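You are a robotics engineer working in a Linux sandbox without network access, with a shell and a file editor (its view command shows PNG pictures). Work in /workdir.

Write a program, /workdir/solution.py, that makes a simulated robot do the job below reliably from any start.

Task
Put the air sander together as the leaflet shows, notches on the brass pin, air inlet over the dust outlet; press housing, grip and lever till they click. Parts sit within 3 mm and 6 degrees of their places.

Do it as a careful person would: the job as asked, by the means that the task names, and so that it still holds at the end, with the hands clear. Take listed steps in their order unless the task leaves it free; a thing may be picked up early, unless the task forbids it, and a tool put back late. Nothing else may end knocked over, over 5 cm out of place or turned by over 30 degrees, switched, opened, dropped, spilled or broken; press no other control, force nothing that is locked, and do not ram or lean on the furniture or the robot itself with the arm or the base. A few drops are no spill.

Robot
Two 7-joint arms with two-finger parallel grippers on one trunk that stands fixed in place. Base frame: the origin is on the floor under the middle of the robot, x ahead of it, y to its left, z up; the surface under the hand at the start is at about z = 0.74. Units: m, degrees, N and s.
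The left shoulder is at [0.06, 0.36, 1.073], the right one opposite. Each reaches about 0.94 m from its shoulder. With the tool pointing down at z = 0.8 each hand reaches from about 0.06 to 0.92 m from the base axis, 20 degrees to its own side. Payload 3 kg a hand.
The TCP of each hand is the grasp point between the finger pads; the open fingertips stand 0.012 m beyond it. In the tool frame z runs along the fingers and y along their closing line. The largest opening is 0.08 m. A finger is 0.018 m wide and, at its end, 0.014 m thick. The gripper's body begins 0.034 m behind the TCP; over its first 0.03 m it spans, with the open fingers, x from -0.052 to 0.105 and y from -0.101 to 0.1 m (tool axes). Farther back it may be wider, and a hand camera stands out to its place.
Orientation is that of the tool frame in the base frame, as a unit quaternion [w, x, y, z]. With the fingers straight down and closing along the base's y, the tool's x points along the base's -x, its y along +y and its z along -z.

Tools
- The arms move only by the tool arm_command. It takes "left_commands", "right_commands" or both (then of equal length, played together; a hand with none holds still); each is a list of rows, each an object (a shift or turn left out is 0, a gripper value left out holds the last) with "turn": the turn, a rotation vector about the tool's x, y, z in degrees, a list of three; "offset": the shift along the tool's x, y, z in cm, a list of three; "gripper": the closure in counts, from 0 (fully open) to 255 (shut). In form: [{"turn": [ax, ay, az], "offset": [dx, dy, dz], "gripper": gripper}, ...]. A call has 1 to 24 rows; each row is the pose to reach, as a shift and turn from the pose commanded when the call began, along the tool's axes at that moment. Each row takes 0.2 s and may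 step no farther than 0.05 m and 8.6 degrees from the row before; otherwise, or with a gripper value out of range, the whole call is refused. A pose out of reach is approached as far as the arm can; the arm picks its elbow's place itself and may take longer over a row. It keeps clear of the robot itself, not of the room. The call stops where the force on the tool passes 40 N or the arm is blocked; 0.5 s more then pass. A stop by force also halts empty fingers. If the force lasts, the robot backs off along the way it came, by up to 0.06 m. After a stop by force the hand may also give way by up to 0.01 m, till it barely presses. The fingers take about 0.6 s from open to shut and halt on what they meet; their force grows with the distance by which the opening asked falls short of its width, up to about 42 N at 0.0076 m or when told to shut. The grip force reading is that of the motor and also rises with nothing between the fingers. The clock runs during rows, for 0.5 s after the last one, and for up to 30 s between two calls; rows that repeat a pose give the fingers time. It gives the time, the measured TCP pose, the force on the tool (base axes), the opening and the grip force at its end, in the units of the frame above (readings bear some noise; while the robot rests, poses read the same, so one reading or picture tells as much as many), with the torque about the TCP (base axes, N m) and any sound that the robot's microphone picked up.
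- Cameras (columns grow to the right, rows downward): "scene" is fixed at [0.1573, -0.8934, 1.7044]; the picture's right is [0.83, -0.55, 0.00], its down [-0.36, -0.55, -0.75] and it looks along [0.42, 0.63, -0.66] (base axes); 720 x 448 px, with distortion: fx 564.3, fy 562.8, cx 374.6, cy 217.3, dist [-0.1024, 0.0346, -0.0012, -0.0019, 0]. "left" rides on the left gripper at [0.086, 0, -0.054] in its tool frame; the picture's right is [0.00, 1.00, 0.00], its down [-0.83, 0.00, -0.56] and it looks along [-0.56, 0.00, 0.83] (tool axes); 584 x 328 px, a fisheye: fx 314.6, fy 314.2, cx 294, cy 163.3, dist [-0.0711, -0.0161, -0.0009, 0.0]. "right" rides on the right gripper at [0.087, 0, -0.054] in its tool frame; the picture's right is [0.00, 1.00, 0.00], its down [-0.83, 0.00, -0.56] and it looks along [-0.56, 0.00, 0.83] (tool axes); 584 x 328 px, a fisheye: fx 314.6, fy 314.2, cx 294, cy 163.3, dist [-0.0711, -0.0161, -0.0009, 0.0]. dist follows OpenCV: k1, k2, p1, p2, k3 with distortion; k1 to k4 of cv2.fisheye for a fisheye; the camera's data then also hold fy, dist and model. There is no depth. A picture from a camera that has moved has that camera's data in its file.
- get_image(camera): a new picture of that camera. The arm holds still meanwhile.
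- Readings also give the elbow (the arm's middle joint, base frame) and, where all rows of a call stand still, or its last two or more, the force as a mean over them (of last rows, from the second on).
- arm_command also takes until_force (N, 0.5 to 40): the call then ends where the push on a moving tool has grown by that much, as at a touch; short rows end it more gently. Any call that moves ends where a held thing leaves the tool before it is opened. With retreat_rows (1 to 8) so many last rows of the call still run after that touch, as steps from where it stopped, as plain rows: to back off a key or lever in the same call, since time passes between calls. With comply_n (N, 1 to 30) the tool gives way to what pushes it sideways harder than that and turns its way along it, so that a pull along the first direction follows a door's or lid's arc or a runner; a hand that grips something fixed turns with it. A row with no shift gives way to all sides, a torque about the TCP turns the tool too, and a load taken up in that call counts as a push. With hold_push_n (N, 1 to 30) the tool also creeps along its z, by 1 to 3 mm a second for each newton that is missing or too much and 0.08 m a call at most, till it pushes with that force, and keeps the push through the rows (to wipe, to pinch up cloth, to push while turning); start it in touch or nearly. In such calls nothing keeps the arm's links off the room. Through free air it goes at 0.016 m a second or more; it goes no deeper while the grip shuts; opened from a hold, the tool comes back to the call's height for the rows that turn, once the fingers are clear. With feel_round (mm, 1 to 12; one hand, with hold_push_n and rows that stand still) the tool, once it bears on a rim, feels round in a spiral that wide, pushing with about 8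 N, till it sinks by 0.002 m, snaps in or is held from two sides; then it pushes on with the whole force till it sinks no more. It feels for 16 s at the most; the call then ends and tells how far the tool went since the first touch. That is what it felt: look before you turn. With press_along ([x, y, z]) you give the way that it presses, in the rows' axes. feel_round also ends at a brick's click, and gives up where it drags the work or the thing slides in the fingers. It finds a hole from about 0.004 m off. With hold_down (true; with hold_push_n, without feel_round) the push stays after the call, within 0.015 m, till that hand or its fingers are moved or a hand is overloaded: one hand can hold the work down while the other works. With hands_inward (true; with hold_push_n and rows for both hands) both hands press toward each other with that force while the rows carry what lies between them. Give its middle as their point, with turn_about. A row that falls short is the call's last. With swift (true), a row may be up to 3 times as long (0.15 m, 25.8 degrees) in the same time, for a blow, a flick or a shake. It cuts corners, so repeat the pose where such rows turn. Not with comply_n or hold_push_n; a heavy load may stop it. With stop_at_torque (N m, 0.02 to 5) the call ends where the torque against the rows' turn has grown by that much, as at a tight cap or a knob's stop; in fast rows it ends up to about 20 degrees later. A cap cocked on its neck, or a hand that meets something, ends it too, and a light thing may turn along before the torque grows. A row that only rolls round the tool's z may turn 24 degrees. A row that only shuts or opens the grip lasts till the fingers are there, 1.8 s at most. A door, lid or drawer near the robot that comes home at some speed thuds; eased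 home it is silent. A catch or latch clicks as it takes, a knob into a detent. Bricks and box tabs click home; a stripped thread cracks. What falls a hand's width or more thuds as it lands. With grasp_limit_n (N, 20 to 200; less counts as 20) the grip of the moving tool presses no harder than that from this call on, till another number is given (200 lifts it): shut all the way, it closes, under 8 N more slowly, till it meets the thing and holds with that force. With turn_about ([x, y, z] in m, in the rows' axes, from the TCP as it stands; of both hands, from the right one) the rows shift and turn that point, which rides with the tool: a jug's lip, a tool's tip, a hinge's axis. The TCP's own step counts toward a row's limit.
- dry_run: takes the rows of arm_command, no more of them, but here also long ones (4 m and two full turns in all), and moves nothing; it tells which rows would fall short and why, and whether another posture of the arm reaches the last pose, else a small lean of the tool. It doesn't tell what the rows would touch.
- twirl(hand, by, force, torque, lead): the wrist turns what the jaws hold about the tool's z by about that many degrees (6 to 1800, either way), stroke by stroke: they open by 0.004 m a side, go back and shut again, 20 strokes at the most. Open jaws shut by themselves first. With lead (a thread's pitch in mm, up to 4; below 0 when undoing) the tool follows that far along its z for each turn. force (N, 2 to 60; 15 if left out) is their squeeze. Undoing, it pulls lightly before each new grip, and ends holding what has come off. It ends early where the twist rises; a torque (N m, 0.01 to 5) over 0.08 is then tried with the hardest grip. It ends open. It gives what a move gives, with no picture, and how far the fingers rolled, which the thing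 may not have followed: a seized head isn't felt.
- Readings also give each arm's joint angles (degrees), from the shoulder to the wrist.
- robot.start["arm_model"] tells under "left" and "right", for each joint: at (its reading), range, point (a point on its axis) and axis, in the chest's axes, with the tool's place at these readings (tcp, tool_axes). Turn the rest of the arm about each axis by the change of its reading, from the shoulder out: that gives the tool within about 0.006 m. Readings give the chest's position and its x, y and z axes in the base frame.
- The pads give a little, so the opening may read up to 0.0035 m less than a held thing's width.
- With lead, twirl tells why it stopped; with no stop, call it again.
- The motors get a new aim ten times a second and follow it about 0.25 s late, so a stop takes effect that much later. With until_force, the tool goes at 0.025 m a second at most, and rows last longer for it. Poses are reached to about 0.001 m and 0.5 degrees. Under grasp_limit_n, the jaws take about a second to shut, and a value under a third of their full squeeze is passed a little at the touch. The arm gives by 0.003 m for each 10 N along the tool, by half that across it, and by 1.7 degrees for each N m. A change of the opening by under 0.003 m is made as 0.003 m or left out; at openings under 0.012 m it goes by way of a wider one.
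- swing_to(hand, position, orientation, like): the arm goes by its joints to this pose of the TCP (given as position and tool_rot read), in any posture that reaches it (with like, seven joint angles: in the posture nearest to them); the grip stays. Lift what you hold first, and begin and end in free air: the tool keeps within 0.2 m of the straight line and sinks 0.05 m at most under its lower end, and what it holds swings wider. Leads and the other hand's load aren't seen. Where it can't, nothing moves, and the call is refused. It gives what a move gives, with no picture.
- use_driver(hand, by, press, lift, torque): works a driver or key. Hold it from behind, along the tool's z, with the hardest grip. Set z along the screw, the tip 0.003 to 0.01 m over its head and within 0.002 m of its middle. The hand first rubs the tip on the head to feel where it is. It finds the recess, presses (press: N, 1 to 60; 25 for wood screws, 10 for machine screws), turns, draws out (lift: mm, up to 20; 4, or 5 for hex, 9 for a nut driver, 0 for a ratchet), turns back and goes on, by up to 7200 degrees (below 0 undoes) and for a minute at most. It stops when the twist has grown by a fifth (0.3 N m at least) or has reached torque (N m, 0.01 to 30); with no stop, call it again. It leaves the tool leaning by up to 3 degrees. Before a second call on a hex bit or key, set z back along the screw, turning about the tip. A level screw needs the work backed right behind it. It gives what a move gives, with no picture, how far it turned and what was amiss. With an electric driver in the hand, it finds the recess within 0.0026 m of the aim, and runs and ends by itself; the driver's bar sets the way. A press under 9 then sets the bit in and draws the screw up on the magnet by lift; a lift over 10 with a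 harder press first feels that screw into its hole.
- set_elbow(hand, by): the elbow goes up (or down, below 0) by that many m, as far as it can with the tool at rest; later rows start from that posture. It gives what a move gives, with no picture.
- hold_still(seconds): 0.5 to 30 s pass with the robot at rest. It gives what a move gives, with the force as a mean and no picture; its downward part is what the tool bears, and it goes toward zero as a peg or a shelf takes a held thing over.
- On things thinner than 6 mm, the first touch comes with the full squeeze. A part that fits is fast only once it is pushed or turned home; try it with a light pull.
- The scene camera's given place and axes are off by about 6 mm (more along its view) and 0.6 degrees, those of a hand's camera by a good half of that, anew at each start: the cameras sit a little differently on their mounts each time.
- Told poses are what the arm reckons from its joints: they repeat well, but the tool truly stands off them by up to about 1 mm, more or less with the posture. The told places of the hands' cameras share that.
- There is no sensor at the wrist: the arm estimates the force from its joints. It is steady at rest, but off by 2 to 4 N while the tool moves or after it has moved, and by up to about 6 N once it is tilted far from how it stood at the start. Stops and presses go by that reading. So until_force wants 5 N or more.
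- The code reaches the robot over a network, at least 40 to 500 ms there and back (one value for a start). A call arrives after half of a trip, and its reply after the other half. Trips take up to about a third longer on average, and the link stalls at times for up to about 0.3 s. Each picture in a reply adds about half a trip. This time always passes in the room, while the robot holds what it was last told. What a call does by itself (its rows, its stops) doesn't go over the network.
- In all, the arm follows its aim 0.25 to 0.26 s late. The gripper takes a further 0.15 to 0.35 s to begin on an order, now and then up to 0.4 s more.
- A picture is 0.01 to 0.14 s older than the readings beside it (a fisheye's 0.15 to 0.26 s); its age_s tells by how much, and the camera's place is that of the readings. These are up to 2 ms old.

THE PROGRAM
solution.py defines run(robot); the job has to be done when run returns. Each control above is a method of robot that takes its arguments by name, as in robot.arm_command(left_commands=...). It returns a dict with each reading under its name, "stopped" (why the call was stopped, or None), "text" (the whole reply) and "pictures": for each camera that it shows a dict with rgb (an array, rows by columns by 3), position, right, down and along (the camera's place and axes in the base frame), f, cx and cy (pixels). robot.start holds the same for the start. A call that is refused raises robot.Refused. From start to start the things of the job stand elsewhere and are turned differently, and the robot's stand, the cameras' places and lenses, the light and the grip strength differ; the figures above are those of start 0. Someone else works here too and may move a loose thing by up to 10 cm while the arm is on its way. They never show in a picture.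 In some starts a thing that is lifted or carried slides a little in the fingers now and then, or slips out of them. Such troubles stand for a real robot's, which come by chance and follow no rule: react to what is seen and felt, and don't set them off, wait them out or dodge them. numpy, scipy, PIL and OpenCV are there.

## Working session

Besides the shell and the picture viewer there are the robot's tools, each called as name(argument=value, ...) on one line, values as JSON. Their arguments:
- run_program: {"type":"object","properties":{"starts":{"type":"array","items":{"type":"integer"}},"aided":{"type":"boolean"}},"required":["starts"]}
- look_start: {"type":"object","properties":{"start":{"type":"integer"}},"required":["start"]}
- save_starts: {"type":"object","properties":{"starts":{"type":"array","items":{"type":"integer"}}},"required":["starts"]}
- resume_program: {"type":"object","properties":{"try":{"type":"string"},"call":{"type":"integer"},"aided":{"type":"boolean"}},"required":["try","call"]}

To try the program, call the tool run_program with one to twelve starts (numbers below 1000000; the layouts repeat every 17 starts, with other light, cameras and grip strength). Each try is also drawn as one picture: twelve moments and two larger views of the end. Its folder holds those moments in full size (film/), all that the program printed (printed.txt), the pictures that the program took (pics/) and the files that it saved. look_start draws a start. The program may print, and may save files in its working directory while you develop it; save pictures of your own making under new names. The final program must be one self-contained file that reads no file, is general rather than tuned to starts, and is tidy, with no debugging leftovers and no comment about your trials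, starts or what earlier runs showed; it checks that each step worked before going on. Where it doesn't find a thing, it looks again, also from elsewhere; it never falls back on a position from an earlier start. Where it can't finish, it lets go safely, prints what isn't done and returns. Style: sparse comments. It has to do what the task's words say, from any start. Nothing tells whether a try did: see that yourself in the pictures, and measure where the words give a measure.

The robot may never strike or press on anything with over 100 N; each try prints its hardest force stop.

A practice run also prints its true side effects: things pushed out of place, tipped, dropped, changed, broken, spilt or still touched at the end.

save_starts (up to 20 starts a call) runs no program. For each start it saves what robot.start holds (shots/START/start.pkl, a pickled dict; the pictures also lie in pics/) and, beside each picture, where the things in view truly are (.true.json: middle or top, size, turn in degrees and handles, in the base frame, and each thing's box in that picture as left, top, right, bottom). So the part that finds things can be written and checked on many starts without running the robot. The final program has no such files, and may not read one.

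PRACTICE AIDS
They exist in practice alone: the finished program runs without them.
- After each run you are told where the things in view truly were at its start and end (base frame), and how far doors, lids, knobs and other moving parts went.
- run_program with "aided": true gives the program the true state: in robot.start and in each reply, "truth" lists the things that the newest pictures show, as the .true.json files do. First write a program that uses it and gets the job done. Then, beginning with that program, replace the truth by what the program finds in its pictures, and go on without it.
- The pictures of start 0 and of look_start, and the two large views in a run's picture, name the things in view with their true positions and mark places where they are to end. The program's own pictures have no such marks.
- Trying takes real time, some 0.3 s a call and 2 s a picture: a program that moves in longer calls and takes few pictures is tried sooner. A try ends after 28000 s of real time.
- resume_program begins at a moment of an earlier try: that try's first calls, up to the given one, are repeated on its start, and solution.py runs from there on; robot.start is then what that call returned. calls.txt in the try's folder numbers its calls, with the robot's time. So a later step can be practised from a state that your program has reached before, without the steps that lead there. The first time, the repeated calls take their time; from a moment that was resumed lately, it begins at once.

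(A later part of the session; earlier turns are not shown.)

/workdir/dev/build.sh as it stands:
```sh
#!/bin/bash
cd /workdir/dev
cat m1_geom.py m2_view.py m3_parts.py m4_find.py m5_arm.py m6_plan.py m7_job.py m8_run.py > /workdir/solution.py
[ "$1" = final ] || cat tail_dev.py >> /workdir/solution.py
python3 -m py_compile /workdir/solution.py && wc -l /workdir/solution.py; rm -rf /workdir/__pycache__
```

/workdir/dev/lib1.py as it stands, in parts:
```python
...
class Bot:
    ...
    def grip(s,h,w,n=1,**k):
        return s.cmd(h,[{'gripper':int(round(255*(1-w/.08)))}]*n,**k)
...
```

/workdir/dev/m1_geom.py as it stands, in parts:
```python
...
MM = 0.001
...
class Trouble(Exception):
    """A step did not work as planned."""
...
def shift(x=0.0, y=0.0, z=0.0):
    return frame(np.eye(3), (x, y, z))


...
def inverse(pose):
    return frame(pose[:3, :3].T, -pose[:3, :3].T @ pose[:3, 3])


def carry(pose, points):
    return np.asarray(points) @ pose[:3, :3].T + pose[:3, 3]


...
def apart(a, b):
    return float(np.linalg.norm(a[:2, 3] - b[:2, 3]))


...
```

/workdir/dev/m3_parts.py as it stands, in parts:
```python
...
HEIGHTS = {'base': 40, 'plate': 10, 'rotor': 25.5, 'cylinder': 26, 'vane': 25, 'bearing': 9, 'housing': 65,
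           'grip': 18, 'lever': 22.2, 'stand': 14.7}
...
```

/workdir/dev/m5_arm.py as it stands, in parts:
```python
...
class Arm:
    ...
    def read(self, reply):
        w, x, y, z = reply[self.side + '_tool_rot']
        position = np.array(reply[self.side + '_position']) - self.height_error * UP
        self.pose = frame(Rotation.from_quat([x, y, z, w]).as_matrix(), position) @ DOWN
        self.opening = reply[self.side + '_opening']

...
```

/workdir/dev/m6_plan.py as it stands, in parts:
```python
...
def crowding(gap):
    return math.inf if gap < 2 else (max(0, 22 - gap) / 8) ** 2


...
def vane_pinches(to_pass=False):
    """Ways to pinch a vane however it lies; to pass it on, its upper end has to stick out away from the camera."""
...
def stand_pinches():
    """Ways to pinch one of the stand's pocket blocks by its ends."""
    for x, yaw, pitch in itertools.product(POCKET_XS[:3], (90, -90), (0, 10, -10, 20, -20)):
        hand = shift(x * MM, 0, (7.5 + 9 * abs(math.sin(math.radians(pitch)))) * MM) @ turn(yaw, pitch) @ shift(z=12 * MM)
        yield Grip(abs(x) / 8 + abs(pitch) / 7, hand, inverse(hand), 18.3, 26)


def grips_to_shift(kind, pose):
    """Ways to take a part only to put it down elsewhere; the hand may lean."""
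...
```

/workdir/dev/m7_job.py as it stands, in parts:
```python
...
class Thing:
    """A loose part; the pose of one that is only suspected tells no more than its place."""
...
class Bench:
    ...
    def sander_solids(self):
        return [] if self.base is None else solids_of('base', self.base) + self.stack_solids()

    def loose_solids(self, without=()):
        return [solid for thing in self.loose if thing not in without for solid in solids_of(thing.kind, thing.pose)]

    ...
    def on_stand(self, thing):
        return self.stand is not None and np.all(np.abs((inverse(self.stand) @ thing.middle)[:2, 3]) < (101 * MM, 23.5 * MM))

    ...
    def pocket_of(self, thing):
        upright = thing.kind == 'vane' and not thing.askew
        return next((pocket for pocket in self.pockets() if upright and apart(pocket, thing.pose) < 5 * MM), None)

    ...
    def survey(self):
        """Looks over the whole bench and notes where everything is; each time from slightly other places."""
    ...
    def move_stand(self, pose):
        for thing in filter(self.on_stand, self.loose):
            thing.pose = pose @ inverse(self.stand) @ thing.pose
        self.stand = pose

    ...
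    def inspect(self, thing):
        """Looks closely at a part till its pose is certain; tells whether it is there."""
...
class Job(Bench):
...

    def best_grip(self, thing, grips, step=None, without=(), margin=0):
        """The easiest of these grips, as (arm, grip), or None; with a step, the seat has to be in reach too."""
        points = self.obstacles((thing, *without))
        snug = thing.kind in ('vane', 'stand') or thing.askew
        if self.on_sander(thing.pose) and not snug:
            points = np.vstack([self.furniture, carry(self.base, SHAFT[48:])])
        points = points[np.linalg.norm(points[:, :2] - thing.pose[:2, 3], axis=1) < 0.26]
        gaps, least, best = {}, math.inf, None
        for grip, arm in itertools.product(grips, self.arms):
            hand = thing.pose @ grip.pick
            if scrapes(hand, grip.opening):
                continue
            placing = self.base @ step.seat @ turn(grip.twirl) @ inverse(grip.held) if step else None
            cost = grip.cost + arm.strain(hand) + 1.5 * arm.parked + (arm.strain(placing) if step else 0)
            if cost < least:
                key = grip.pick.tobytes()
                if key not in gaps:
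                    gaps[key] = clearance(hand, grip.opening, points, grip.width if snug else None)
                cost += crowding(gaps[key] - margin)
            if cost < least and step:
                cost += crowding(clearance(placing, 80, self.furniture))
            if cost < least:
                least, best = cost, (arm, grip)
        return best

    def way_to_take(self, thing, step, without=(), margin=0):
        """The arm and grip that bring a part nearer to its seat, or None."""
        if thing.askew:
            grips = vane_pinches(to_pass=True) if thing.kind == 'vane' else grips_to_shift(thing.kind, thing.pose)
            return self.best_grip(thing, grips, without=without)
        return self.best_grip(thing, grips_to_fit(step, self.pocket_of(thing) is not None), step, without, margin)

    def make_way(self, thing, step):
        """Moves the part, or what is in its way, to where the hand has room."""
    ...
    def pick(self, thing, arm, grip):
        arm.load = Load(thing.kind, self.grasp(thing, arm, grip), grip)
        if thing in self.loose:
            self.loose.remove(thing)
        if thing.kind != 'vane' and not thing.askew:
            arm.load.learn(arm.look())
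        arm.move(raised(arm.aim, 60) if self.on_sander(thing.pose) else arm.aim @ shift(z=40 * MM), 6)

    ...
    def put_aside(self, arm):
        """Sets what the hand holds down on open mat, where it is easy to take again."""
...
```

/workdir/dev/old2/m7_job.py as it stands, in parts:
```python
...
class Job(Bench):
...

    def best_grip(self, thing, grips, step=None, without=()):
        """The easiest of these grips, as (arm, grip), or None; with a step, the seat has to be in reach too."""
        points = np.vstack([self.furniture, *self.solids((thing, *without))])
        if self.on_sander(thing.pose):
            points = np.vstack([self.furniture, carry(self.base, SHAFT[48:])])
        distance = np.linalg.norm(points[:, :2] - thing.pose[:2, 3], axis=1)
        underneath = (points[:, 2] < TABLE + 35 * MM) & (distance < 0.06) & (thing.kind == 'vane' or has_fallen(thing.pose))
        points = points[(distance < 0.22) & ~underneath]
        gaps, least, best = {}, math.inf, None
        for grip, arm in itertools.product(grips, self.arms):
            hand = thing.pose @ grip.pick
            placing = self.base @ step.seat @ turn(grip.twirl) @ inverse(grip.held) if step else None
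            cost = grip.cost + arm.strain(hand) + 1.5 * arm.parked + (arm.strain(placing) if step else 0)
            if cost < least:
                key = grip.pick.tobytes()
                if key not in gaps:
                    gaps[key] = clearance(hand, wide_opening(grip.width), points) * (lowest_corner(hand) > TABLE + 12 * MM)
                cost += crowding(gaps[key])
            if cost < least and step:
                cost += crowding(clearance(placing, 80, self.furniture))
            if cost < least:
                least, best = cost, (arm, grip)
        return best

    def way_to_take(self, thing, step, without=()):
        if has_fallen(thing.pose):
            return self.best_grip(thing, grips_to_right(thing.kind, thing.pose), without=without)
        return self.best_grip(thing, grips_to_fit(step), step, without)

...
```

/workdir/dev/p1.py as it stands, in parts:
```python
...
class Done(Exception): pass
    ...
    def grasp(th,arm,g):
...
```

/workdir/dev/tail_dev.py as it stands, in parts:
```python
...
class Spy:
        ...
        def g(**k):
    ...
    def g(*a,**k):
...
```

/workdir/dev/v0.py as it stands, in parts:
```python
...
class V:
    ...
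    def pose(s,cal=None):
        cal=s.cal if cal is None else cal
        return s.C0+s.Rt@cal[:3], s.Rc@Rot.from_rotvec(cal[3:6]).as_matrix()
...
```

```bash
cd /workdir/dev; sed -n 401,800p m7_job.py; cat m8_run.py tail_dev.py
```

```text
            hand = thing.pose @ grip.pick
            if scrapes(hand, grip.opening):
                continue
            placing = self.base @ step.seat @ turn(grip.twirl) @ inverse(grip.held) if step else None
            cost = grip.cost + arm.strain(hand) + 1.5 * arm.parked + (arm.strain(placing) if step else 0)
            if cost < least:
                key = grip.pick.tobytes()
                if key not in gaps:
                    gaps[key] = clearance(hand, grip.opening, points, grip.width if snug else None)
                cost += crowding(gaps[key] - margin)
            if cost < least and step:
                cost += crowding(clearance(placing, 80, self.furniture))
            if cost < least:
                least, best = cost, (arm, grip)
        return best

    def way_to_take(self, thing, step, without=(), margin=0):
        """The arm and grip that bring a part nearer to its seat, or None."""
        if thing.askew:
            grips = vane_pinches(to_pass=True) if thing.kind == 'vane' else grips_to_shift(thing.kind, thing.pose)
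            return self.best_grip(thing, grips, without=without)
        return self.best_grip(thing, grips_to_fit(step, self.pocket_of(thing) is not None), step, without, margin)

    def make_way(self, thing, step):
        """Moves the part, or what is in its way, to where the hand has room."""
        shifting = list(grips_to_shift(thing.kind, thing.pose))
        way = self.best_grip(thing, shifting)
        if way is None:
            thing.put_off += 1
            if self.on_stand(thing) and self.draw_stand():
                return
            others = sorted((other for other in self.loose if other is not thing and self.pocket_of(other) is None),
                            key=lambda other: apart(other.pose, thing.pose) - HEIGHTS[other.kind] * MM)[:3]
            for count, other in itertools.product((1, 3), others):
                without = (other, *others[1:count]) if count > 1 else (other,)
                if self.best_grip(thing, shifting, without=without) or self.way_to_take(thing, step, without):
                    break
            else:
                if thing.put_off > 1:
                    self.survey()
                raise Trouble(f'the {thing.kind} cannot be reached')
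            if not self.inspect(other):
                return
            thing = other
            way = self.best_grip(thing, grips_to_shift(thing.kind, thing.pose))
            if way is None:
                raise Trouble(f'the {thing.kind} cannot be moved out of the way')
        self.pick(thing, *way)
        self.put_aside(way[0])

    def draw_stand(self):
        """Slides the vane stand a little toward the robot, away from the leaflet; tells whether there was room to."""
        toward = -math.copysign(1, self.stand[0, 1])
        beside = self.loose_solids(list(filter(self.on_stand, self.loose))) + self.sander_solids()
        x, y, _ = carry(inverse(self.stand), np.vstack([self.furniture, *beside])).T / MM
        room = min([32 - self.drawn, *(toward * y[(np.abs(x) < 108) & (toward * y > 0)] - 28)])
        stand = Thing('stand', self.stand)
        way = self.best_grip(stand, stand_pinches())
        if room < 8 or way is None:
            return False
        arm, grip = way
        held = self.grasp(stand, arm, grip)
        self.drawn += room
        arm.glide(shift(*stand.pose[:3, 1] * toward * room * MM) @ arm.aim, 3, until_force=15)
        pose = arm.pose @ held
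        self.move_stand(on_table('stand', pose[:2, 3], heading(pose)))
        arm.set_opening(grip.opening)
        arm.move(arm.aim @ shift(z=55 * MM), 10)
        return True

    def grasp(self, thing, arm, grip):
        """Closes the fingers on a thing after a last look at it; gives its pose in the hand."""
        kind = thing.kind
        self.travel(arm, thing.pose @ grip.pick @ shift(z=55 * MM), grip.opening)
        view = arm.look()
        if thing.askew or not self.on_sander(thing.pose):
            pose, share = settle(kind, thing.pose, view, 6 if kind == 'vane' else 3)
            if share < 0.6 or apart(pose, thing.pose) > 7 * MM:
                arm.snags.append(arm.aim)
                thing.suspected = kind == 'vane'
                raise Trouble(f'the {kind} is not where it was')
            thing.pose = pose if self.pocket_of(thing) is None else vane_foot(pose, view)
        hand = thing.pose @ grip.pick
        # For a vane that lies flat the fingertips go down till they touch.
        flat = kind == 'vane' and abs(grip.pick[1, 2]) > 0.7
        arm.snags.append(hand)
        arm.move(hand @ shift(z=26 * MM), 10)
        arm.home_in(hand @ shift(z=20 * MM), (0.4, 0.4))
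        if arm.lower(hand @ shift(z=-2.5 * MM * flat), 1.0 if flat else 2.5, 7, hand[:3, 2]) > (4.5 if flat else 1.5):
            raise Trouble(f'the hand met something on its way to the {kind}')
        held = inverse(arm.pose) @ hand @ grip.held
        held[1, 3] = grip.held[1, 3]
        self.close_on(arm, kind, grip)
        arm.snags.pop()
        return held

    def close_on(self, arm, kind, grip):
        # The palm grip is soft, so it gets only a light squeeze.
        arm.set_opening(54 if kind == 'grip' else 0)
        if abs(arm.opening / MM - grip.width) > {'vane': 1.2, 'grip': 4.0}.get(kind, 3.0):
            arm.set_opening(grip.opening)
            raise Trouble(f'the fingers missed the {kind}')
        for each in self.arms:
            each.clicked = False

    def pick(self, thing, arm, grip):
        arm.load = Load(thing.kind, self.grasp(thing, arm, grip), grip)
        if thing in self.loose:
            self.loose.remove(thing)
        if thing.kind != 'vane' and not thing.askew:
            arm.load.learn(arm.look())
        arm.move(raised(arm.aim, 60) if self.on_sander(thing.pose) else arm.aim @ shift(z=40 * MM), 6)

    def let_go(self, arm):
        load, arm.load = arm.load, None
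        arm.set_opening(load.width + 12)
        arm.move(arm.aim @ shift(z=55 * MM), 10)

    def put_aside(self, arm):
        """Sets what the hand holds down on open mat, where it is easy to take again."""
        kind, held = arm.load.kind, arm.load.held
        step = next(step for step in STEPS[len(self.stack):] if step.kind == kind)
        rest, points = setting_down(kind, held), self.obstacles()
        tall = points[points[:, 2] > TABLE + (0 if kind == 'housing' else 40) * MM]
        options = []
        for spot in self.spots:
            room = np.linalg.norm(points[:, :2] - spot, axis=1).min() / MM - (70 if kind in ('housing', 'lever') else 30)
            far = min(np.linalg.norm(tall[:, :2] - spot, axis=1).min() / MM, 200)
            for yaw in range(0, 360, 45) if room > 25 else ():
                pose = shift(*spot, TABLE) @ turn(yaw) @ rest
                hand = pose @ inverse(held)
                options.append((arm.strain(hand) + (200 - far) / 15 + max(0, 70 - room) / 15 + apart(hand, arm.aim) / 0.15
                                + 20 * max(0, np.linalg.norm(spot - SHOULDERS[arm.side][:2]) - 0.65)
                                + 30 * max(0, 0.42 - spot[0]), pose, hand))
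        options = sorted((option for option in options if option[0] < math.inf), key=lambda option: option[0])
        options = [option[1:] for option in options[:200] if clearance(option[2], 80, points) > 15]
        if not options:
            raise Trouble(f'there is no room to put the {kind} down')

        def lying(pose):
            return Thing(kind, pose if kind == 'vane' else on_table(kind, pose[:2, 3], heading(pose)), staged=True)

        pose, hand = next((option for option in options if self.way_to_take(lying(option[0]), step)), options[0])
        self.travel(arm, raised(hand, 15))
        arm.lower(raised(hand, -5), 1.0, 6)
        self.loose.append(lying(pose))
        self.let_go(arm)

    def hand_over(self, giver, step):
        """Passes a vane that is pinched at one end to the other hand, which takes the free end by its faces."""
        taker = next(arm for arm in self.arms if arm is not giver)
        station = shift(0.45, 0, TABLE + 0.27) @ turn(0, 0, 45 if giver.side == 'left' else -45)
        self.travel(giver, max((station @ turn(spin) @ inverse(giver.load.held) for spin in range(0, 360, 90)),
                               key=lambda pose: pose[2, 2]))
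        vane = giver.pose @ giver.load.held
        grip = min((grip for grip in grips_to_fit(step) if lean(grip.pick) < 1 and (vane @ grip.pick)[::2, 0].sum() > 0),
                   key=lambda grip: grip.cost + taker.strain(self.base @ step.seat @ turn(grip.twirl) @ inverse(grip.held)))
        hand = vane @ grip.pick
        self.cross(taker, hand @ shift(z=150 * MM))
        try:
            taker.move(hand @ shift(z=25 * MM), 15, 20)
            taker.home_in(hand @ shift(z=12 * MM), (0.4, 0.4))
            if taker.lower(hand, 1.5, 7, hand[:3, 2]) > 2:
                raise Trouble('the hands met in passing the vane')
            held = inverse(taker.pose) @ vane
            self.close_on(taker, 'vane', grip)
            taker.load, giver.load = Load('vane', shift(held[0, 3], 0, held[2, 3]), grip), None
            giver.set_opening(30)
        finally:
            taker.move(taker.aim @ shift(z=100 * MM), 10)
        return taker, grip

    def aim_point(self, arm, step, twirl):
        """Where the held part has to go, from a view taken just above the sander."""
        load = arm.load
        # A lever that points at the camera hides what is below it.
        asides = (70, -70, 70, -70) if step.kind == 'lever' and load.held[0, 0] > 0 else (0, 0, 50, -50)
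        for aside in asides:
            above = raised(self.base @ step.seat @ turn(twirl) @ inverse(load.held), step.entry + 45) @ shift(0, aside * MM)
            if not reaches(arm.side, above) or clearance(above, 80, self.furniture) < 2:
                continue
            self.travel(arm, above)
            view = arm.look()
            load.follow(view)
            hidden = load.solids(view.hand)
            if not self.locate_base(view, hidden):
                self.find_base(arm)
            elif step.kind not in CARRIERS or self.refit(CARRIERS[step.kind], view, hidden):
                return self.seat_of(step) @ turn(twirl)
        raise Trouble(f'the seat of the {step.name} is out of sight or out of reach')

    def index_of(self, kind):
        return next(index for index, step in enumerate(STEPS) if step.kind == kind)

    def seat_of(self, step):
        if step.kind not in CARRIERS:
            return self.base @ step.seat
        index = self.index_of(CARRIERS[step.kind])
        return self.base @ self.stack[index][1] @ inverse(STEPS[index].seat) @ step.seat

    def refit(self, kind, view, hidden=()):
        """Measures a fitted part anew; tells whether it could be seen."""
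        index = self.index_of(kind)
        hidden = [*hidden, *(self.posts(75) if kind == 'rotor' else ())]
        pose, share = fit(EDGES[kind], self.base @ self.stack[index][1], [view], (1, 1, 0, 0, 0, 3), (4, 3, 2), hidden)
        if share > 0.5:
            self.stack[index] = (kind, inverse(self.base) @ pose)
        return share > 0.5

    def align_rotor(self, arm):
        """Turns the rotor back to its place by the held vane, which is engaged in it."""
        index = self.index_of('rotor')
        yaw = heading(self.stack[index][1])
        if abs(yaw) > 3:
            arm.glide(self.base @ turn(-yaw) @ inverse(self.base) @ arm.aim, 1, until_force=10)
            self.stack[index] = ('rotor', STEPS[index].seat)

    def insert(self, arm, step, twirl):
        """Lowers the held part onto its seat; where it catches, aims anew a little to the side."""
        if step.kind == 'vane':
            tolerance, force, offsets = (0.5, 0.12), 7, [(0, 0), (0.3, 0), (0.9, 0.35), (-0.6, -0.35)]
        else:
            tolerance, force, offsets = (0.25, 0.25), 13, [(0, 0), (0, 0), (0.7, 0), (-0.7, 0), (0, 0.7), (0, -0.7)]
        for x, y in offsets:
            hand = self.aim_point(arm, step, twirl) @ turn(-twirl) @ shift(x * MM, y * MM) @ turn(twirl) @ inverse(arm.load.held)
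            if apart(arm.aim, hand) > 20 * MM:
                arm.move(raised(hand, step.entry + 45), 20)
            arm.move(raised(hand, step.entry + 9), 10)
            arm.home_in(raised(hand, step.entry + 2), tolerance)
            left = arm.lower(raised(hand, step.release), 1.0 if step.entry < 30 else 1.5, force) + step.release
            if left < (step.release + 3 if step.kind == 'vane' else max(step.proud, step.release + 2.5)):
                if step.kind == 'vane':
                    self.align_rotor(arm)
                return self.let_go(arm)
            arm.move(raised(arm.aim, step.entry + 6 - left), 4)
            if not arm.load.steady:
                break
        raise Trouble(f'the {step.name} does not go on')

    def on_axis(self, step, view):
        """The pose in which a view shows this step's part on its seat or above it, or None."""
        if step.kind == 'vane':
            self.refit('rotor', view)
            return self.seat_of(step) if in_slot(view, self.seat_of(step), self.posts(75)) else None
        shape, seat = partial(fitted_edges, step.kind, not self.stack), self.seat_of(step)
        yaws = {'rotor': range(-36, 36, 6), 'housing': range(-20, 21, 5)}.get(step.kind, (0,))
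        shifts = np.mgrid[-1:2, -1:2, 0:step.entry + 3].reshape(3, -1).T * MM
        hidden = [] if step.kind in PRESSED else self.posts(min(PIN_TOP, step.seat[2, 3] / MM + HEIGHTS[step.kind]))
        scores = np.array([contrast(view, shape, seat @ turn(yaw), shifts, hidden) for yaw in yaws])
        which, where = np.unravel_index((scores - 0.05 * (shifts[:, 2] > 2 * MM)).argmax(), scores.shape)
        tilt = 0.5 if shifts[where, 2] < 3 * MM else 4
        pose, share = fit(shape, shift(*shifts[where]) @ seat @ turn(yaws[which]), [view], (0.6, 0.6, 3, tilt, tilt, 3),
                          (6, 4, 3, 2), hidden)
        return pose if share > 0.62 else None

    def examine(self, step):
        """The pose of this step's part if it is on the sander, from up to three views."""
        near = [arm for arm in self.arms if apart(arm.aim, self.seat_of(step)) < 30 * MM and lean(arm.aim) < 10
                and 60 * MM < arm.aim[2, 3] - self.seat_of(step)[2, 3] < 0.14]
        others = self.views_of(place_of(self.seat_of(step)), 90 + HEIGHTS[step.kind], tried=[arm.aim for arm in near])
        for arm, view in itertools.islice(itertools.chain(((arm, arm.look()) for arm in near), others), 3):
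            if not self.locate_base(view):
                self.find_base(arm)
            elif (pose := self.on_axis(step, view)) is not None:
                return pose
        return None

    def is_on(self, step, pose):
        off = inverse(self.seat_of(step)) @ pose
        turned = abs(heading(off)) > 3 and step.kind in ('rotor', 'housing')
        return off[2, 3] < (step.proud + (step.kind in PRESSED)) * MM and not turned

    def press(self, step):
        """Presses a part home with the fingertips; on the bearing they straddle the shaft."""
        top = shift(*carry(self.seat_of(step), UP * (HEIGHTS[step.kind] + 12) * MM))
        options = [(arm, top @ turn(yaw)) for arm in self.arms for yaw in (heading(arm.aim), *range(0, 360, 45))]
        arm, top = min(options, key=lambda option: option[0].strain(option[1]) + 2 * option[0].parked
                       + angle_between(option[0].aim, option[1]) / 45 + crowding(clearance(option[1], 12, self.furniture)))
        self.travel(arm, raised(top, 25), 13 if step.kind == 'bearing' else 0)

        def clicked():
            return any(each.clicked for each in self.arms)

        left = arm.lower(raised(top, -4), 1.5, 6) - 4
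        for force in (30,) if step.kind == 'bearing' else (18, 28, 36):
            if left < step.proud + 2 and not (clicked() and left < 1.5):
                left = arm.lower(raised(top, -15), 1.0, force) - 15
        arm.move(raised(top, 45), 10)
        if left > 2.2 or not (clicked() or step.kind == 'bearing'):
            raise Trouble(f'the {step.name} has not gone home')

    def advance(self, step):
        """Does the next thing that this step needs; tells whether its part is now fitted."""
        pose = self.examine(step) if self.brought else None
        if pose is not None and self.is_on(step, pose):
            if step.kind in PRESSED:
                self.press(step)
            self.stack.append((step.kind, step.seat))
            return True
        if pose is None and self.brought:
            self.brought = False
            if self.missing(step.kind) > 0:
                self.search(step.kind, self.last_seen)
        thing = self.find(step.kind) if pose is None else Thing(step.kind, pose)
        if self.pocket_of(thing) is not None and not self.way_to_take(thing, step, margin=6) and self.draw_stand():
            return False
        way = self.way_to_take(thing, step)
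        if way is None:
            self.make_way(thing, step)
            return False
        arm, grip = way
        self.pick(thing, arm, grip)
        if thing.askew:
            if step.kind != 'vane':
                self.put_aside(arm)
                return False
            arm, grip = self.hand_over(arm, step)
        self.brought, self.last_seen = True, place_of(self.base)
        self.insert(arm, step, grip.twirl)
        return False

    def prepare(self):
        views = self.survey()
        if self.base is None:
            raise Trouble('the base cannot be found')
        for arm in self.arms:
            if not arm.mounting.any():
                self.calibrate(arm)
        self.map_bench(views)
        return True

    def empty_hands(self):
        for arm in self.arms:
            if arm.load:
                self.put_aside(arm)

    def persist(self, action, tries):
        """Repeats an action, from whatever state the last try left, until it tells that it is done."""
        self.brought, searched = False, False
        for _ in range(tries):
            try:
                self.empty_hands()
                if action():
                    return
            except Missing:
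                if searched:
                    raise
                self.brought, self.last_seen, self.duds, searched = True, place_of(self.base), [], True
            except Dropped as trouble:
                print(trouble)
                self.brought, self.last_seen = True, trouble.place
            except Trouble as trouble:
                print(trouble)
        raise Trouble('it has not worked after many tries')

    def work(self):
        self.persist(self.prepare, 4)
        for step in STEPS:
            self.persist(partial(self.advance, step), 20)

    def withdraw(self):
        """Sets down whatever is held and takes the hands clear."""
        for action in (self.empty_hands, *(partial(self.park, arm) for arm in self.arms)):
            for _ in range(2):
                try:
                    action()
                    break
                except Trouble as trouble:
                    print(trouble)


def run(robot):
    job = Job(robot)
    try:
        job.work()
    except (Trouble, robot.Refused) as trouble:
        print(trouble)
    job.withdraw()
    undone = [step.name for step in STEPS[len(job.stack):]]
    print('not fitted: ' + ', '.join(undone) if undone else 'the sander is assembled')


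# ================= development wrapper
import pickle, time, os, traceback, sys, functools
np.set_printoptions(suppress=True, linewidth=200, precision=2)
def show(p):
    import warnings;warnings.simplefilter('ignore')
    e=Rotation.from_matrix(p[:3,:3]).as_euler('ZYX',degrees=True)
    return f'[{p[0,3]*1e3:.2f} {p[1,3]*1e3:.2f} {p[2,3]*1e3:.2f} | {e[0]:.1f} {e[1]:.1f} {e[2]:.1f}]'
SPY=[None];JOB=[None];DEPTH=[];TRACE=[]
def note(*a):
    TRACE.append(f'{SPY[0].n:4d} '+' '*len(DEPTH)+' '.join(str(x) for x in a))
def brief(x):
    if isinstance(x,np.ndarray): return show(x) if x.shape==(4,4) else str(x) if x.size<8 else 'arr'
    if isinstance(x,Arm): return x.side
    if isinstance(x,Step): return x.name
    if isinstance(x,Thing): return x.kind+show(x.pose)
    if isinstance(x,Grip): return f'Grip({show(x.pick)} {x.twirl})'
    if isinstance(x,Load): return 'Load'+show(x.held)
    if isinstance(x,View): return f'view{getattr(x,"n","")}'
    if isinstance(x,float): return f'{x:.2f}'
    if isinstance(x,(tuple,list)): return '('+' '.join(brief(y) for y in x[:4])+')' if len(x)<5 else f'<{len(x)}>'
    if callable(x): return getattr(getattr(x,'func',x),'__name__','f')
    return str(x)[:40]
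class Spy:
    def __init__(s,robot):
        s.r=robot;s.start=robot.start;s.Refused=robot.Refused;s.log=[];s.n=0;s.last={k:v for k,v in robot.start.items() if k not in('pictures','truth','arm_model')}
    def __getattr__(s,name):
        f=getattr(s.r,name)
        def g(**k):
            try: o=f(**k)
            except s.Refused as e: note('  REFUSED',name,str(e)[:150]);raise
            s.n+=1;tag='/'.join(DEPTH[-2:])
            if name=='get_image':
                arm=[a for a in JOB[0].arms if a.side==k['camera']] if JOB[0] else []
                s.log.append(dict(kind='pic',n=s.n,tag=tag,cam=k['camera'],pic=o['pictures'][k['camera']],truth=o.get('truth'),state=s.last,mounting=arm[0].mounting if arm else np.zeros(6),dz=arm[0].height_error if arm else 0,
                                  base=JOB[0].base,stack=list(JOB[0].stack),load=(arm[0].load.kind,arm[0].load.held) if arm and arm[0].load else None,stand=JOB[0].stand,loose=[(t.kind,t.pose) for t in JOB[0].loose]))
            else:
                s.last={a:b for a,b in o.items() if a not in('pictures','truth')}
                s.log.append(dict(kind=name,n=s.n,tag=tag,args=k,reply=s.last))
                heard=re.findall(r'heard:[^\n]*',o['text'])
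                if o['stopped'] or heard: note('  !',o['stopped'] or '',*heard)
            return o
        return g
    def save(s):
        pickle.dump(s.log,open('log.pkl','wb'));open('trace.txt','w').write('\n'.join(TRACE)+'\n')
def traced(f,name,method,quiet=False):
    @functools.wraps(f)
    def g(*a,**k):
        args=' '.join(brief(x) for x in a[method:])
        if not quiet: note('>',name,args)
        DEPTH.append(name)
        try: r=f(*a,**k)
        except Exception as e:
            DEPTH.pop();note('X',name,repr(e));raise
        DEPTH.pop()
        if r is not None or quiet: note('=',name,args if quiet else '','->',brief(r))
        return r
    return g
for _c in (Bench,Job):
  for _n,_f in list(vars(_c).items()):
    if callable(_f) and _n not in('__init__','stack_solids','sander_solids','loose_solids','posts','lookalikes','on_stand','pockets','pocket_of','screened','move_stand','update_stand','index_of','confirm','align_rotor','on_axis','grasp','obstacles','park','cross','travel','views_of','on_sander','best_grip','persist','vacated','missing','dud','seat_of','way_to_take','empty_hands','suspect','map_bench','update','close_on','is_on','refit','locate_base'): setattr(_c,_n,traced(_f,_n,1))
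Arm.lower=traced(Arm.lower,'lower',2,True)
_fit=fit
def fit(shape,pose,views,*a,**k):
    p,s=_fit(shape,pose,views,*a,**k)
    if sys._getframe(1).f_code.co_name not in('settle','locate','find_stand','<listcomp>') : note('  fit',brief(shape),brief(views[0]),'d',show(inverse(pose)@p),f'{s:.2f}')
    return p,s
def _outer(f,name):
    def g(*a,**k):
        r=f(*a,**k)
        if sys._getframe(1).f_code.co_name not in('settle','detect','vacated','<genexpr>'): note('  ',name,brief(a[0]),'->',brief(r))
        return r
    return g
settle=_outer(settle,'settle');find_notch=_outer(find_notch,'notch');locate=_outer(locate,'locate');in_slot=_outer(in_slot,'in_slot');vane_foot=_outer(vane_foot,'foot')
_look=Arm.look
def look(self):
    v=_look(self);v.n=SPY[0].n;return v
Arm.look=look
_init=Job.__init__
def init(self,robot):
    _init(self,robot);JOB[0]=self
Job.__init__=init
_run=run
def run(robot):
    SPY[0]=spy=Spy(robot)
    try: _run(spy)
    except Exception: print('CRASH',traceback.format_exc()[-500:])
    print('calls',spy.n,'clock',spy.last['clock']);spy.save()
```

```bash
cd /workdir/dev; cat p1.py p4.py; cat exp.sh; cat st.py; cat pics.py; ls ../runs
```

```text
from sv import *
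import time
class Fake:
    start=pickle.load(open('/workdir/shots/0/start.pkl','rb'))
def world(s):
    V,tr=survey_of(s);W=true_poses(tr);J=Job(Fake())
    for a in J.arms: a.aim=RESTS[a.side]
    t=[t for t in tr if t['name']=='vane stand'][0];J.stand=on_table('stand',t['centre'][:2],t['yaw'])
    J.base=W['base'][0];J.loose=[Thing(k,on_table(k,p[:2,3],heading(p))) for k,v in W.items() if k not in('base','vane') for p in v]+[Thing('vane',p) for p in J.pockets()];J.map_bench(V)
    return J
class Done(Exception): pass
if __name__=='__main__':
  for s in range(34,51):
    J=world(s);t=time.time()
    line=f'{s%17} spots {len(J.spots)}'
    def grasp(th,arm,g):
        global line
        line+=f' <{arm.side[0]} x{g.pick[0,3]*1e3:.0f} p{lean(g.pick):.0f} gap{clearance(th.pose@g.pick,26,J.obstacles(),18.3):.0f}'
        arm.aim=arm.pose=th.pose@g.pick
        def glide(t,*a,**k):
            global line
            line+=f' drag{apart(t,arm.aim)*1e3:.0f}>';arm.aim=arm.pose=t
        arm.glide=glide;arm.set_opening=lambda *a:0;arm.move=lambda *a:setattr(arm,'aim',RESTS[arm.side])
        return g.held
    J.grasp=grasp
    for st in STEPS:
        th=min([x for x in J.loose if x.kind==st.kind],key=lambda o:o.pose[0,3]-.2*o.pose[1,3])
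        if st.kind=='vane' and not J.way_to_take(th,st,margin=6):
            if not J.draw_stand(): line+=' NODRAW'
        g=J.way_to_take(th,st)
        if g: line+=f' {st.kind[:2]}{g[0].side[0].upper()}'+(f'{lean(th.pose@g[1].pick):.0f}/{clearance(th.pose@g[1].pick,28,J.obstacles((th,)),2.1):.0f}' if st.kind=='vane' else f'{heading(g[1].pick):.0f}' if st.kind=='lever' else '')
        else:
            g=J.best_grip(th,grips_to_shift(st.kind,th.pose))
            if g: line+=f' *{st.kind}:shift{lean(th.pose@g[1].pick):.0f}w{g[1].width}*'
            else:
                b=[o.kind for o in J.loose if o is not th and o.kind!='vane' and J.way_to_take(th,st,(o,))];line+=f' *{st.kind}:blocked{b}*'
        J.loose.remove(th);J.stack.append((st.kind,st.seat))
    print(line)
from p1 import *
for s in (34,40,46,48,37,45,43,49):
    J=world(s);J.stack=[(x.kind,x.seat) for x in STEPS[:3]]
    for k in ('plate','rotor','cylinder'): J.loose.remove(min([x for x in J.loose if x.kind==k],key=lambda o:o.pose[0,3]-.2*o.pose[1,3]))
    tw=-math.copysign(1,J.stand[0,1]);print('layout',s%17,show(J.stand))
    for name,P in [('furn',J.furniture),('sander',np.vstack(J.sander_solids()))]+[(t.kind,np.vstack(solids_of(t.kind,t.pose))) for t in J.loose if t.kind!='vane']:
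        x,y,_=carry(inverse(J.stand),P).T/MM;m=(np.abs(x)<108)&(tw*y>0)
        if m.any() and (tw*y[m]).min()<75: print('   in front:',name,round((tw*y[m]).min()-23.5))
    for d in (0,15,30):
      line=f' drag {d}:'
      for k in sorted(J.pockets(),key=lambda p:-p[1,3]):
        p=shift(*J.stand[:3,1]*tw*d*MM)@k;p=p if abs(heading(p)-90)<90 else p@turn(180);hand=p@shift(z=29.5*MM)
        o=min([(clearance(hand,28,np.vstack(solids_of(t.kind,t.pose)),2.1),t.kind[:3]) for t in J.loose if t.kind!='vane'])
        line+=f' [F{clearance(hand,28,J.furniture,2.1):.0f} S{clearance(hand,28,np.vstack(J.sander_solids()),2.1):.0f}'+(f' {o[1]}{o[0]:.0f}' if o[0]<20 else '')+f' r{min(stretch(h,hand) for h in HANDS)*1e3:.0f}]'
      print(line)
#!/bin/bash
cd /workdir/dev
cat m1_geom.py m2_view.py m3_parts.py m4_find.py m5_arm.py m6_plan.py m7_job.py $1 tail_dev.py > /workdir/solution.py
import sys,re,glob,numpy as np,collections
np.set_printoptions(suppress=True,precision=2,linewidth=200)
F=collections.defaultdict(list);A=collections.defaultdict(list);X=collections.defaultdict(list)
for run in sys.argv[1:]:
    kind=None;first=False;tries=0
    for l in open(run+'/trace.txt'):
        m=re.search(r'> insert \w+ (.*) -?\d+$',l)
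        if m: kind=re.sub(r' \d$','',m[1]);first=True;tries=0
        if 'fit <lambda>' in l and first:
            v=[float(x) for x in re.findall(r'-?\d+\.\d+',l.split(' d ')[1])];F[kind].append((v,run.split('start')[1],l.split()[0]));first=False
        if '= lower' in l and kind and l.index('=')<12: tries+=1
        if '> let_go' in l and kind: A[kind].append(tries);kind=None
        if 'X insert' in l: A[kind].append(-tries);kind=None
for k,v in F.items():
    a=np.array([x[0] for x in v]);print(k,len(a),'med|d|',np.median(abs(a),0),'p90',np.percentile(abs(a[:,:6]),85,axis=0),'share p10',np.percentile(a[:,6],10).round(2))
    print('    odd:',[(x[1],x[2],x[0]) for x in v if max(map(abs,x[0][:3]))>.9 or max(map(abs,x[0][3:6]))>1.2 or x[0][6]<.7][:8])
for k,v in A.items(): print(k,sorted(collections.Counter(v).items()))
import sys
from dv import *
def logviews(run,cals=None):
    L=pickle.load(open(f'/workdir/runs/{run}/log.pkl','rb'));V={}
    for l in L:
        if l['kind']=='pic' and l['cam']!='scene':
            h=l['cam'];m=l.get('mounting',np.zeros(6)) if cals is None else cals[h]
            v=View(l['pic'],np.array(l['state'][h+'_position'])-l.get('dz',0)*UP,l['state'][h+'_opening'],m);v.tag=l['tag'];v.side=h;v.n=l['n'];v.truth=l.get('truth');v.run=run
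            for k in('base','stack','load','loose'): setattr(v,k,l.get(k))
            V[l['n']]=v
    return V
def crop(v,z=2,size=(320,300),centre=None,g=.75):
    c=np.array(centre if centre is not None else (294,185.));W,H=size
    M=np.array([[-z,0,W/2+z*c[0]],[0,-z,H/2+z*c[1]]])
    im=cv2.warpAffine((255*(v.image.clip(0,255)/255)**g)[...,::-1].astype(np.uint8),M,(W,H),flags=cv2.INTER_CUBIC)
    cv2.putText(im,f'{v.run[4:]} {v.n} {v.tag}',(3,13),0,.42,(255,255,0),1);return im
def pick_views(specs):
    out=[]
    for spec in specs:
        run,sel=spec.split(':');V=logviews(run);sel=sel.split(',')
        out+=[v for n,v in V.items() if any((s.isdigit() and int(s)==n) or (not s.isdigit() and s in v.tag) for s in sel)]
    return out
if __name__=='__main__':
    z=float(sys.argv[1]);cols=int(sys.argv[2]);vs=pick_views(sys.argv[3:])
    W=1600//cols
    sheet([crop(v,z,(W,min(int(W*.95),int(328*z))),(294,164 if W*.95>=328*z else 180)) for v in vs[:24]],cols)
002_start1
003_start0
004_start0
005_start0
005_start3
005_start9
006_start3
007_start20
007_start3
009_start0
010_start0
011_start34
011_start35
011_start36
011_start37
011_start38
011_start39
011_start40
011_start41
011_start42
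012_start43
012_start44
012_start45
012_start46
012_start47
012_start48
012_start49
012_start50
013_start0
013_start1
013_start2
013_start3
014_start1
015_start1
015_start10
015_start11
015_start12
015_start13
015_start2
015_start3
015_start4
015_start6
015_start7
015_start8
015_start9
016_start1
016_start2
016_start4
016_start5
017_start0
017_start10
017_start11
017_start12
017_start13
017_start14
017_start15
017_start3
017_start6
017_start7
017_start8
017_start9
```

```bash
cd /workdir/dev; python3 - <<'E'
import re
s=open('m7_job.py').read()
s=s.replace('''    def best_grip(self, thing, grips, step=None, without=(), margin=0):
        """The easiest of these grips, as (arm, grip), or None; with a step, the seat has to be in reach too."""''','''    def best_grip(self, thing, grips, step=None, without=()):
        """The easiest of these grips, as (arm, grip with its whole cost), or None; a step's seat has to be in reach too."""''')
s=s.replace("cost += crowding(gaps[key] - margin)","cost += crowding(gaps[key])")
s=s.replace("least, best = cost, (arm, grip)","least, best = cost, (arm, grip._replace(cost=cost))")
s=s.replace("def way_to_take(self, thing, step, without=(), margin=0):","def way_to_take(self, thing, step, without=()):")
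s=s.replace("self.pocket_of(thing) is not None), step, without, margin)","self.pocket_of(thing) is not None), step, without)")
old=s[s.index("    def make_way(self"):s.index("        arm, grip = way\n        held = self.grasp(stand")]
new='''    def make_way(self, thing, step):
        """Moves what is in the way of a part, or else the part, to where the hand has room."""
        shifting = list(grips_to_shift(thing.kind, thing.pose))
        others = sorted((other for other in self.loose if other is not thing and not self.on_stand(other)),
                        key=lambda other: apart(other.pose, thing.pose) - HEIGHTS[other.kind] * MM)[:3]
        way = self.best_grip(thing, shifting)
        if way is None:
            thing.put_off += 1
            for count, other in itertools.product((1, 3), others):
                without = (other, *others[1:count])
                if self.best_grip(thing, shifting, without=without) or self.way_to_take(thing, step, without):
                    break
            else:
                if thing.put_off > 1:
                    self.survey()
                raise Trouble(f'the {thing.kind} cannot be reached')
            if not self.inspect(other):
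                return
            thing = other
            way = self.best_grip(thing, grips_to_shift(thing.kind, thing.pose))
            if way is None:
                raise Trouble(f'the {thing.kind} cannot be moved out of the way')
        self.pick(thing, *way)
        self.put_aside(way[0])

    def hardship(self, stand, step):
        """How hard the vanes on the stand would be to take if it stood in this pose."""
        present, total = self.stand, 0.0
        self.move_stand(stand)
        for thing in filter(self.on_stand, self.loose):
            way = self.way_to_take(thing, step)
            total += min(way[1].cost, 40) if way else 40 if self.best_grip(thing, vane_pinches()) else 80
        self.move_stand(present)
        return total

    def draw_stand(self, step):
        """Slides the vane stand a little toward the robot if that gives the hand room; tells whether it did."""
        toward = -math.copysign(1, self.stand[0, 1])
        beside = self.loose_solids(list(filter(self.on_stand, self.loose))) + self.sander_solids()
        x, y, _ = carry(inverse(self.stand), np.vstack([self.furniture, *beside])).T / MM
        room = min([32 - self.drawn, *(toward * y[(np.abs(x) < 108) & (toward * y > 0)] - 28)])
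        distance = min([0, *np.arange(room, 6, -6)],
                       key=lambda mm: self.hardship(self.stand @ shift(0, toward * mm * MM), step) + 10 * (mm > 0) + mm / 10)
        stand = Thing('stand', self.stand)
        way = self.best_grip(stand, stand_pinches())
        if not distance or way is None:
            return False
'''
s=s.replace(old,new)
s=s.replace("self.drawn += room","self.drawn += distance").replace("toward * room * MM) @ arm.aim","toward * distance * MM) @ arm.aim")
s=s.replace('''        if self.pocket_of(thing) is not None and not self.way_to_take(thing, step, margin=6) and self.draw_stand():
            return False
        way = self.way_to_take(thing, step)
''','''        way = self.way_to_take(thing, step)
        if step.kind == 'vane' and (way is None or way[1].cost > 15) and self.on_stand(thing) and self.draw_stand(step):
            return False
''')
open('m7_job.py','w').write(s)
s=open('m6_plan.py').read()
s=s.replace("(max(0, 22 - gap) / 8) ** 2\n","(max(0, 22 - gap) / 8) ** 2 + (max(0, 8 - gap) / 1.5) ** 2\n")
open('m6_plan.py','w').write(s)
s=open('p1.py').read()
s=s.replace('''        if st.kind=='vane' and not J.way_to_take(th,st,margin=6):
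            if not J.draw_stand(): line+=' NODRAW'
''','''        g=J.way_to_take(th,st)
        if st.kind=='vane' and (g is None or g[1].cost>15):
            if not J.draw_stand(st): line+=' NODRAW'
''').replace("2.1):.0f}' if st.kind=='vane'","2.1):.0f}/c{g[1].cost:.0f}' if st.kind=='vane'").replace("print(line)","print(line,f'{time.time()-t:.0f}s')")
open('p1.py','w').write(s)
s=open('tail_dev.py').read()
s=s.replace("'__init__','stack_solids'","'__init__','hardship','stack_solids'")
open('tail_dev.py','w').write(s)
E
./build.sh; cat sv.py | head -30; head -20 dv.py; python3 p1.py
```

```text
2110 /workdir/solution.py
import glob
from pics import *
src=open('/workdir/dev/ex6.py').read();exec(src[:src.index('def calibrate')])
def survey_of(s):
    run=glob.glob(f'/workdir/runs/01[12]_start{s}')[0].split('/')[-1]
    V=list(logviews(run).values());L=pickle.load(open(f'/workdir/runs/{run}/log.pkl','rb'))
    T={}
    for t in L[-1]['truth']+[t for v in V for t in v.truth]:
        if not any(k[0]==t['name'] and np.linalg.norm(np.subtract(k[1],t['centre']))<.005 for k in T): T[(t['name'],tuple(t['centre']))]=t
    return V,list(T.values())
if __name__=='__main__':
    T=[]
    for s in (37,48):
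        V,tr=survey_of(s)
        T+=[cv2.resize(v.image.clip(0,255).astype(np.uint8)[::-1,::-1,::-1],None,fx=.9,fy=.9,interpolation=cv2.INTER_AREA) for v in V]
    sheet(T,3)
    for s in range(34,51):
        V,tr=survey_of(s);W=true_poses(tr);lf=[t for t in tr if t['name']=='leaflet']
        line=f'{s} '
        if lf:
            L=shift(*lf[0]['centre'][:2],.74)@turn(lf[0]['yaw']+90);line+=f"{lf[0]['centre'][:2]} {lf[0]['yaw']} "
            def rel(p): q=inverse(L)@p;return f'({-q[0,3]*1e3-96.5:.0f},{q[1,3]*1e3:.0f})'
            for k,v in sorted(W.items()):
                r=''.join(rel(p) for p in v if abs((inverse(L)@p)[1,3])<.32 and -(inverse(L)@p)[0,3]-.0965<.12)
                if r: line+=' '+k[:3]+r
        print(line)
import pickle,sys,os,json
sys.path.insert(0,'/workdir/dev')
for m in ('m1_geom','m2_view','m3_parts','m4_find','m5_arm','m6_plan','m7_job'):
    if os.path.exists(f'/workdir/dev/{m}.py'): exec(compile(open(f'/workdir/dev/{m}.py').read(),m+'.py','exec'))
from scipy.optimize import least_squares
np.set_printoptions(suppress=True,linewidth=200,precision=2)
def oldcal(x):
    return np.r_[(DOWN@MOUNT)[:3,:3].T@x[:3],x[3:6]]
def loadv(run,start):
    L=pickle.load(open(f'/workdir/runs/{run}/log.pkl','rb'));V=[]
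    cal={h:oldcal(np.load(f'/workdir/dev/cal_005_start{start}_{h}.npy')) for h in HANDS}
    for l in L:
        h=l['cam']
        v=View(l['pic'],l['state'][h+'_position'],l['state'][h+'_opening'],cal[h]);v.tag=l['tag'];v.side=h;v.state=l['state'];V.append(v)
    return V
def overlay(v,items,z=3,size=None,hidden=(),label=None,g=.75):
    pts=[];allp=[]
    mask=v.unhidden(hidden,v.clear)
    for shape,pose in items:
        e,p,n=lay_over(v,shape,pose,mask)
0 spots 1095 plL roL cyL <r x0 p0 gap22 drag22> vaR4/6/c9 vaR4/15/c4 vaR4/15/c4 vaR4/15/c4 vaR4/15/c4 plL beL hoR grL *lever:shift4w20.5* 1s
1 spots 939 plL roL cyL vaL0/32/c2 vaL0/30/c2 vaR0/25/c2 vaR0/23/c2 vaR0/22/c2 plL beL hoR grL leR0 0s
2 spots 969 plL roL cyR vaR4/8/c6 vaR4/8/c6 vaR4/8/c7 vaR4/8/c7 vaR4/8/c7 plL beR hoR grL leR180 0s
3 spots 1084 plL roL cyL vaR4/11/c4 vaR4/14/c5 vaR4/14/c3 vaR4/18/c4 vaR0/16/c3 plL beL hoL grL leR180 0s
4 spots 948 plL roL cyL vaL0/38/c2 vaR0/38/c2 vaL0/32/c2 vaR0/38/c2 vaR0/24/c3 plL beL hoR grL leR0 0s
5 spots 1107 plL roL cyL vaR4/23/c4 vaR0/34/c4 vaR0/38/c3 vaR0/38/c3 vaR0/54/c3 plL beL hoL grL *lever:shift0w70* 0s
6 spots 1122 plR roL cyL <r x0 p10 gap17 drag14> *vane:shift14w9.100000000000001* NODRAW *vane:shift14w9.100000000000001* vaR0/5/c14 vaR0/5/c15 vaR0/12/c6 plL beL hoR grL leR180 1s
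7 spots 1096 plL roL cyL vaR0/34/c4 vaR0/38/c3 vaR0/38/c2 vaR0/38/c3 vaR0/54/c2 plL beL hoR grL *lever:shift14w20.5* 0s
8 spots 958 plL roR cyL vaR0/35/c2 vaR0/38/c2 vaR0/38/c2 vaR0/38/c3 vaR0/45/c3 plL beL hoR grL leR0 0s
9 spots 1025 plL roL cyR vaR4/10/c5 vaR4/10/c5 vaR4/10/c5 vaR4/10/c6 vaR0/17/c3 plR beL hoR grL *lever:shift14w20.5* 0s
10 spots 956 plL roL cyL vaR4/6/c10 vaL4/6/c10 vaR4/5/c12 vaR4/5/c12 vaR4/5/c12 plL beL hoL grL leR0 0s
11 spots 1108 plL roL cyL vaL4/35/c5 vaR0/21/c5 vaR4/16/c5 vaR4/9/c7 vaR4/7/c8 plL beL hoL grL leR0 0s
12 spots 1137 plR roL cyL vaR0/18/c3 vaR4/7/c8 vaR4/7/c9 vaR4/7/c8 vaR4/7/c8 plL beL hoR grL leR180 0s
13 spots 1026 plR roR cyL vaR0/26/c2 vaR0/37/c2 vaR0/38/c3 vaR0/38/c2 vaR0/54/c3 plL beL hoR grL leL180 0s
14 spots 1097 plL *rotor:shift20w32.9* *cylinder:shift20w47.4* vaR4/14/c8 vaR4/8/c10 vaR4/5/c14 <r x0 p0 gap22 drag32> vaR4/18/c4 vaR4/14/c5 *plate:shift10w46.8* beL hoR grR leR180 0s
15 spots 1081 plL roL cyL vaR4/7/c8 vaR4/7/c9 vaR4/7/c8 vaR4/18/c6 vaR0/41/c5 plL *bearing:shift20w22.4* hoR grL leR180 0s
16 spots 1149 plL roR cyL vaR0/38/c2 vaR0/38/c2 vaR0/38/c2 vaR0/38/c3 vaR0/54/c3 plL beL hoR grL leR180 0s
```

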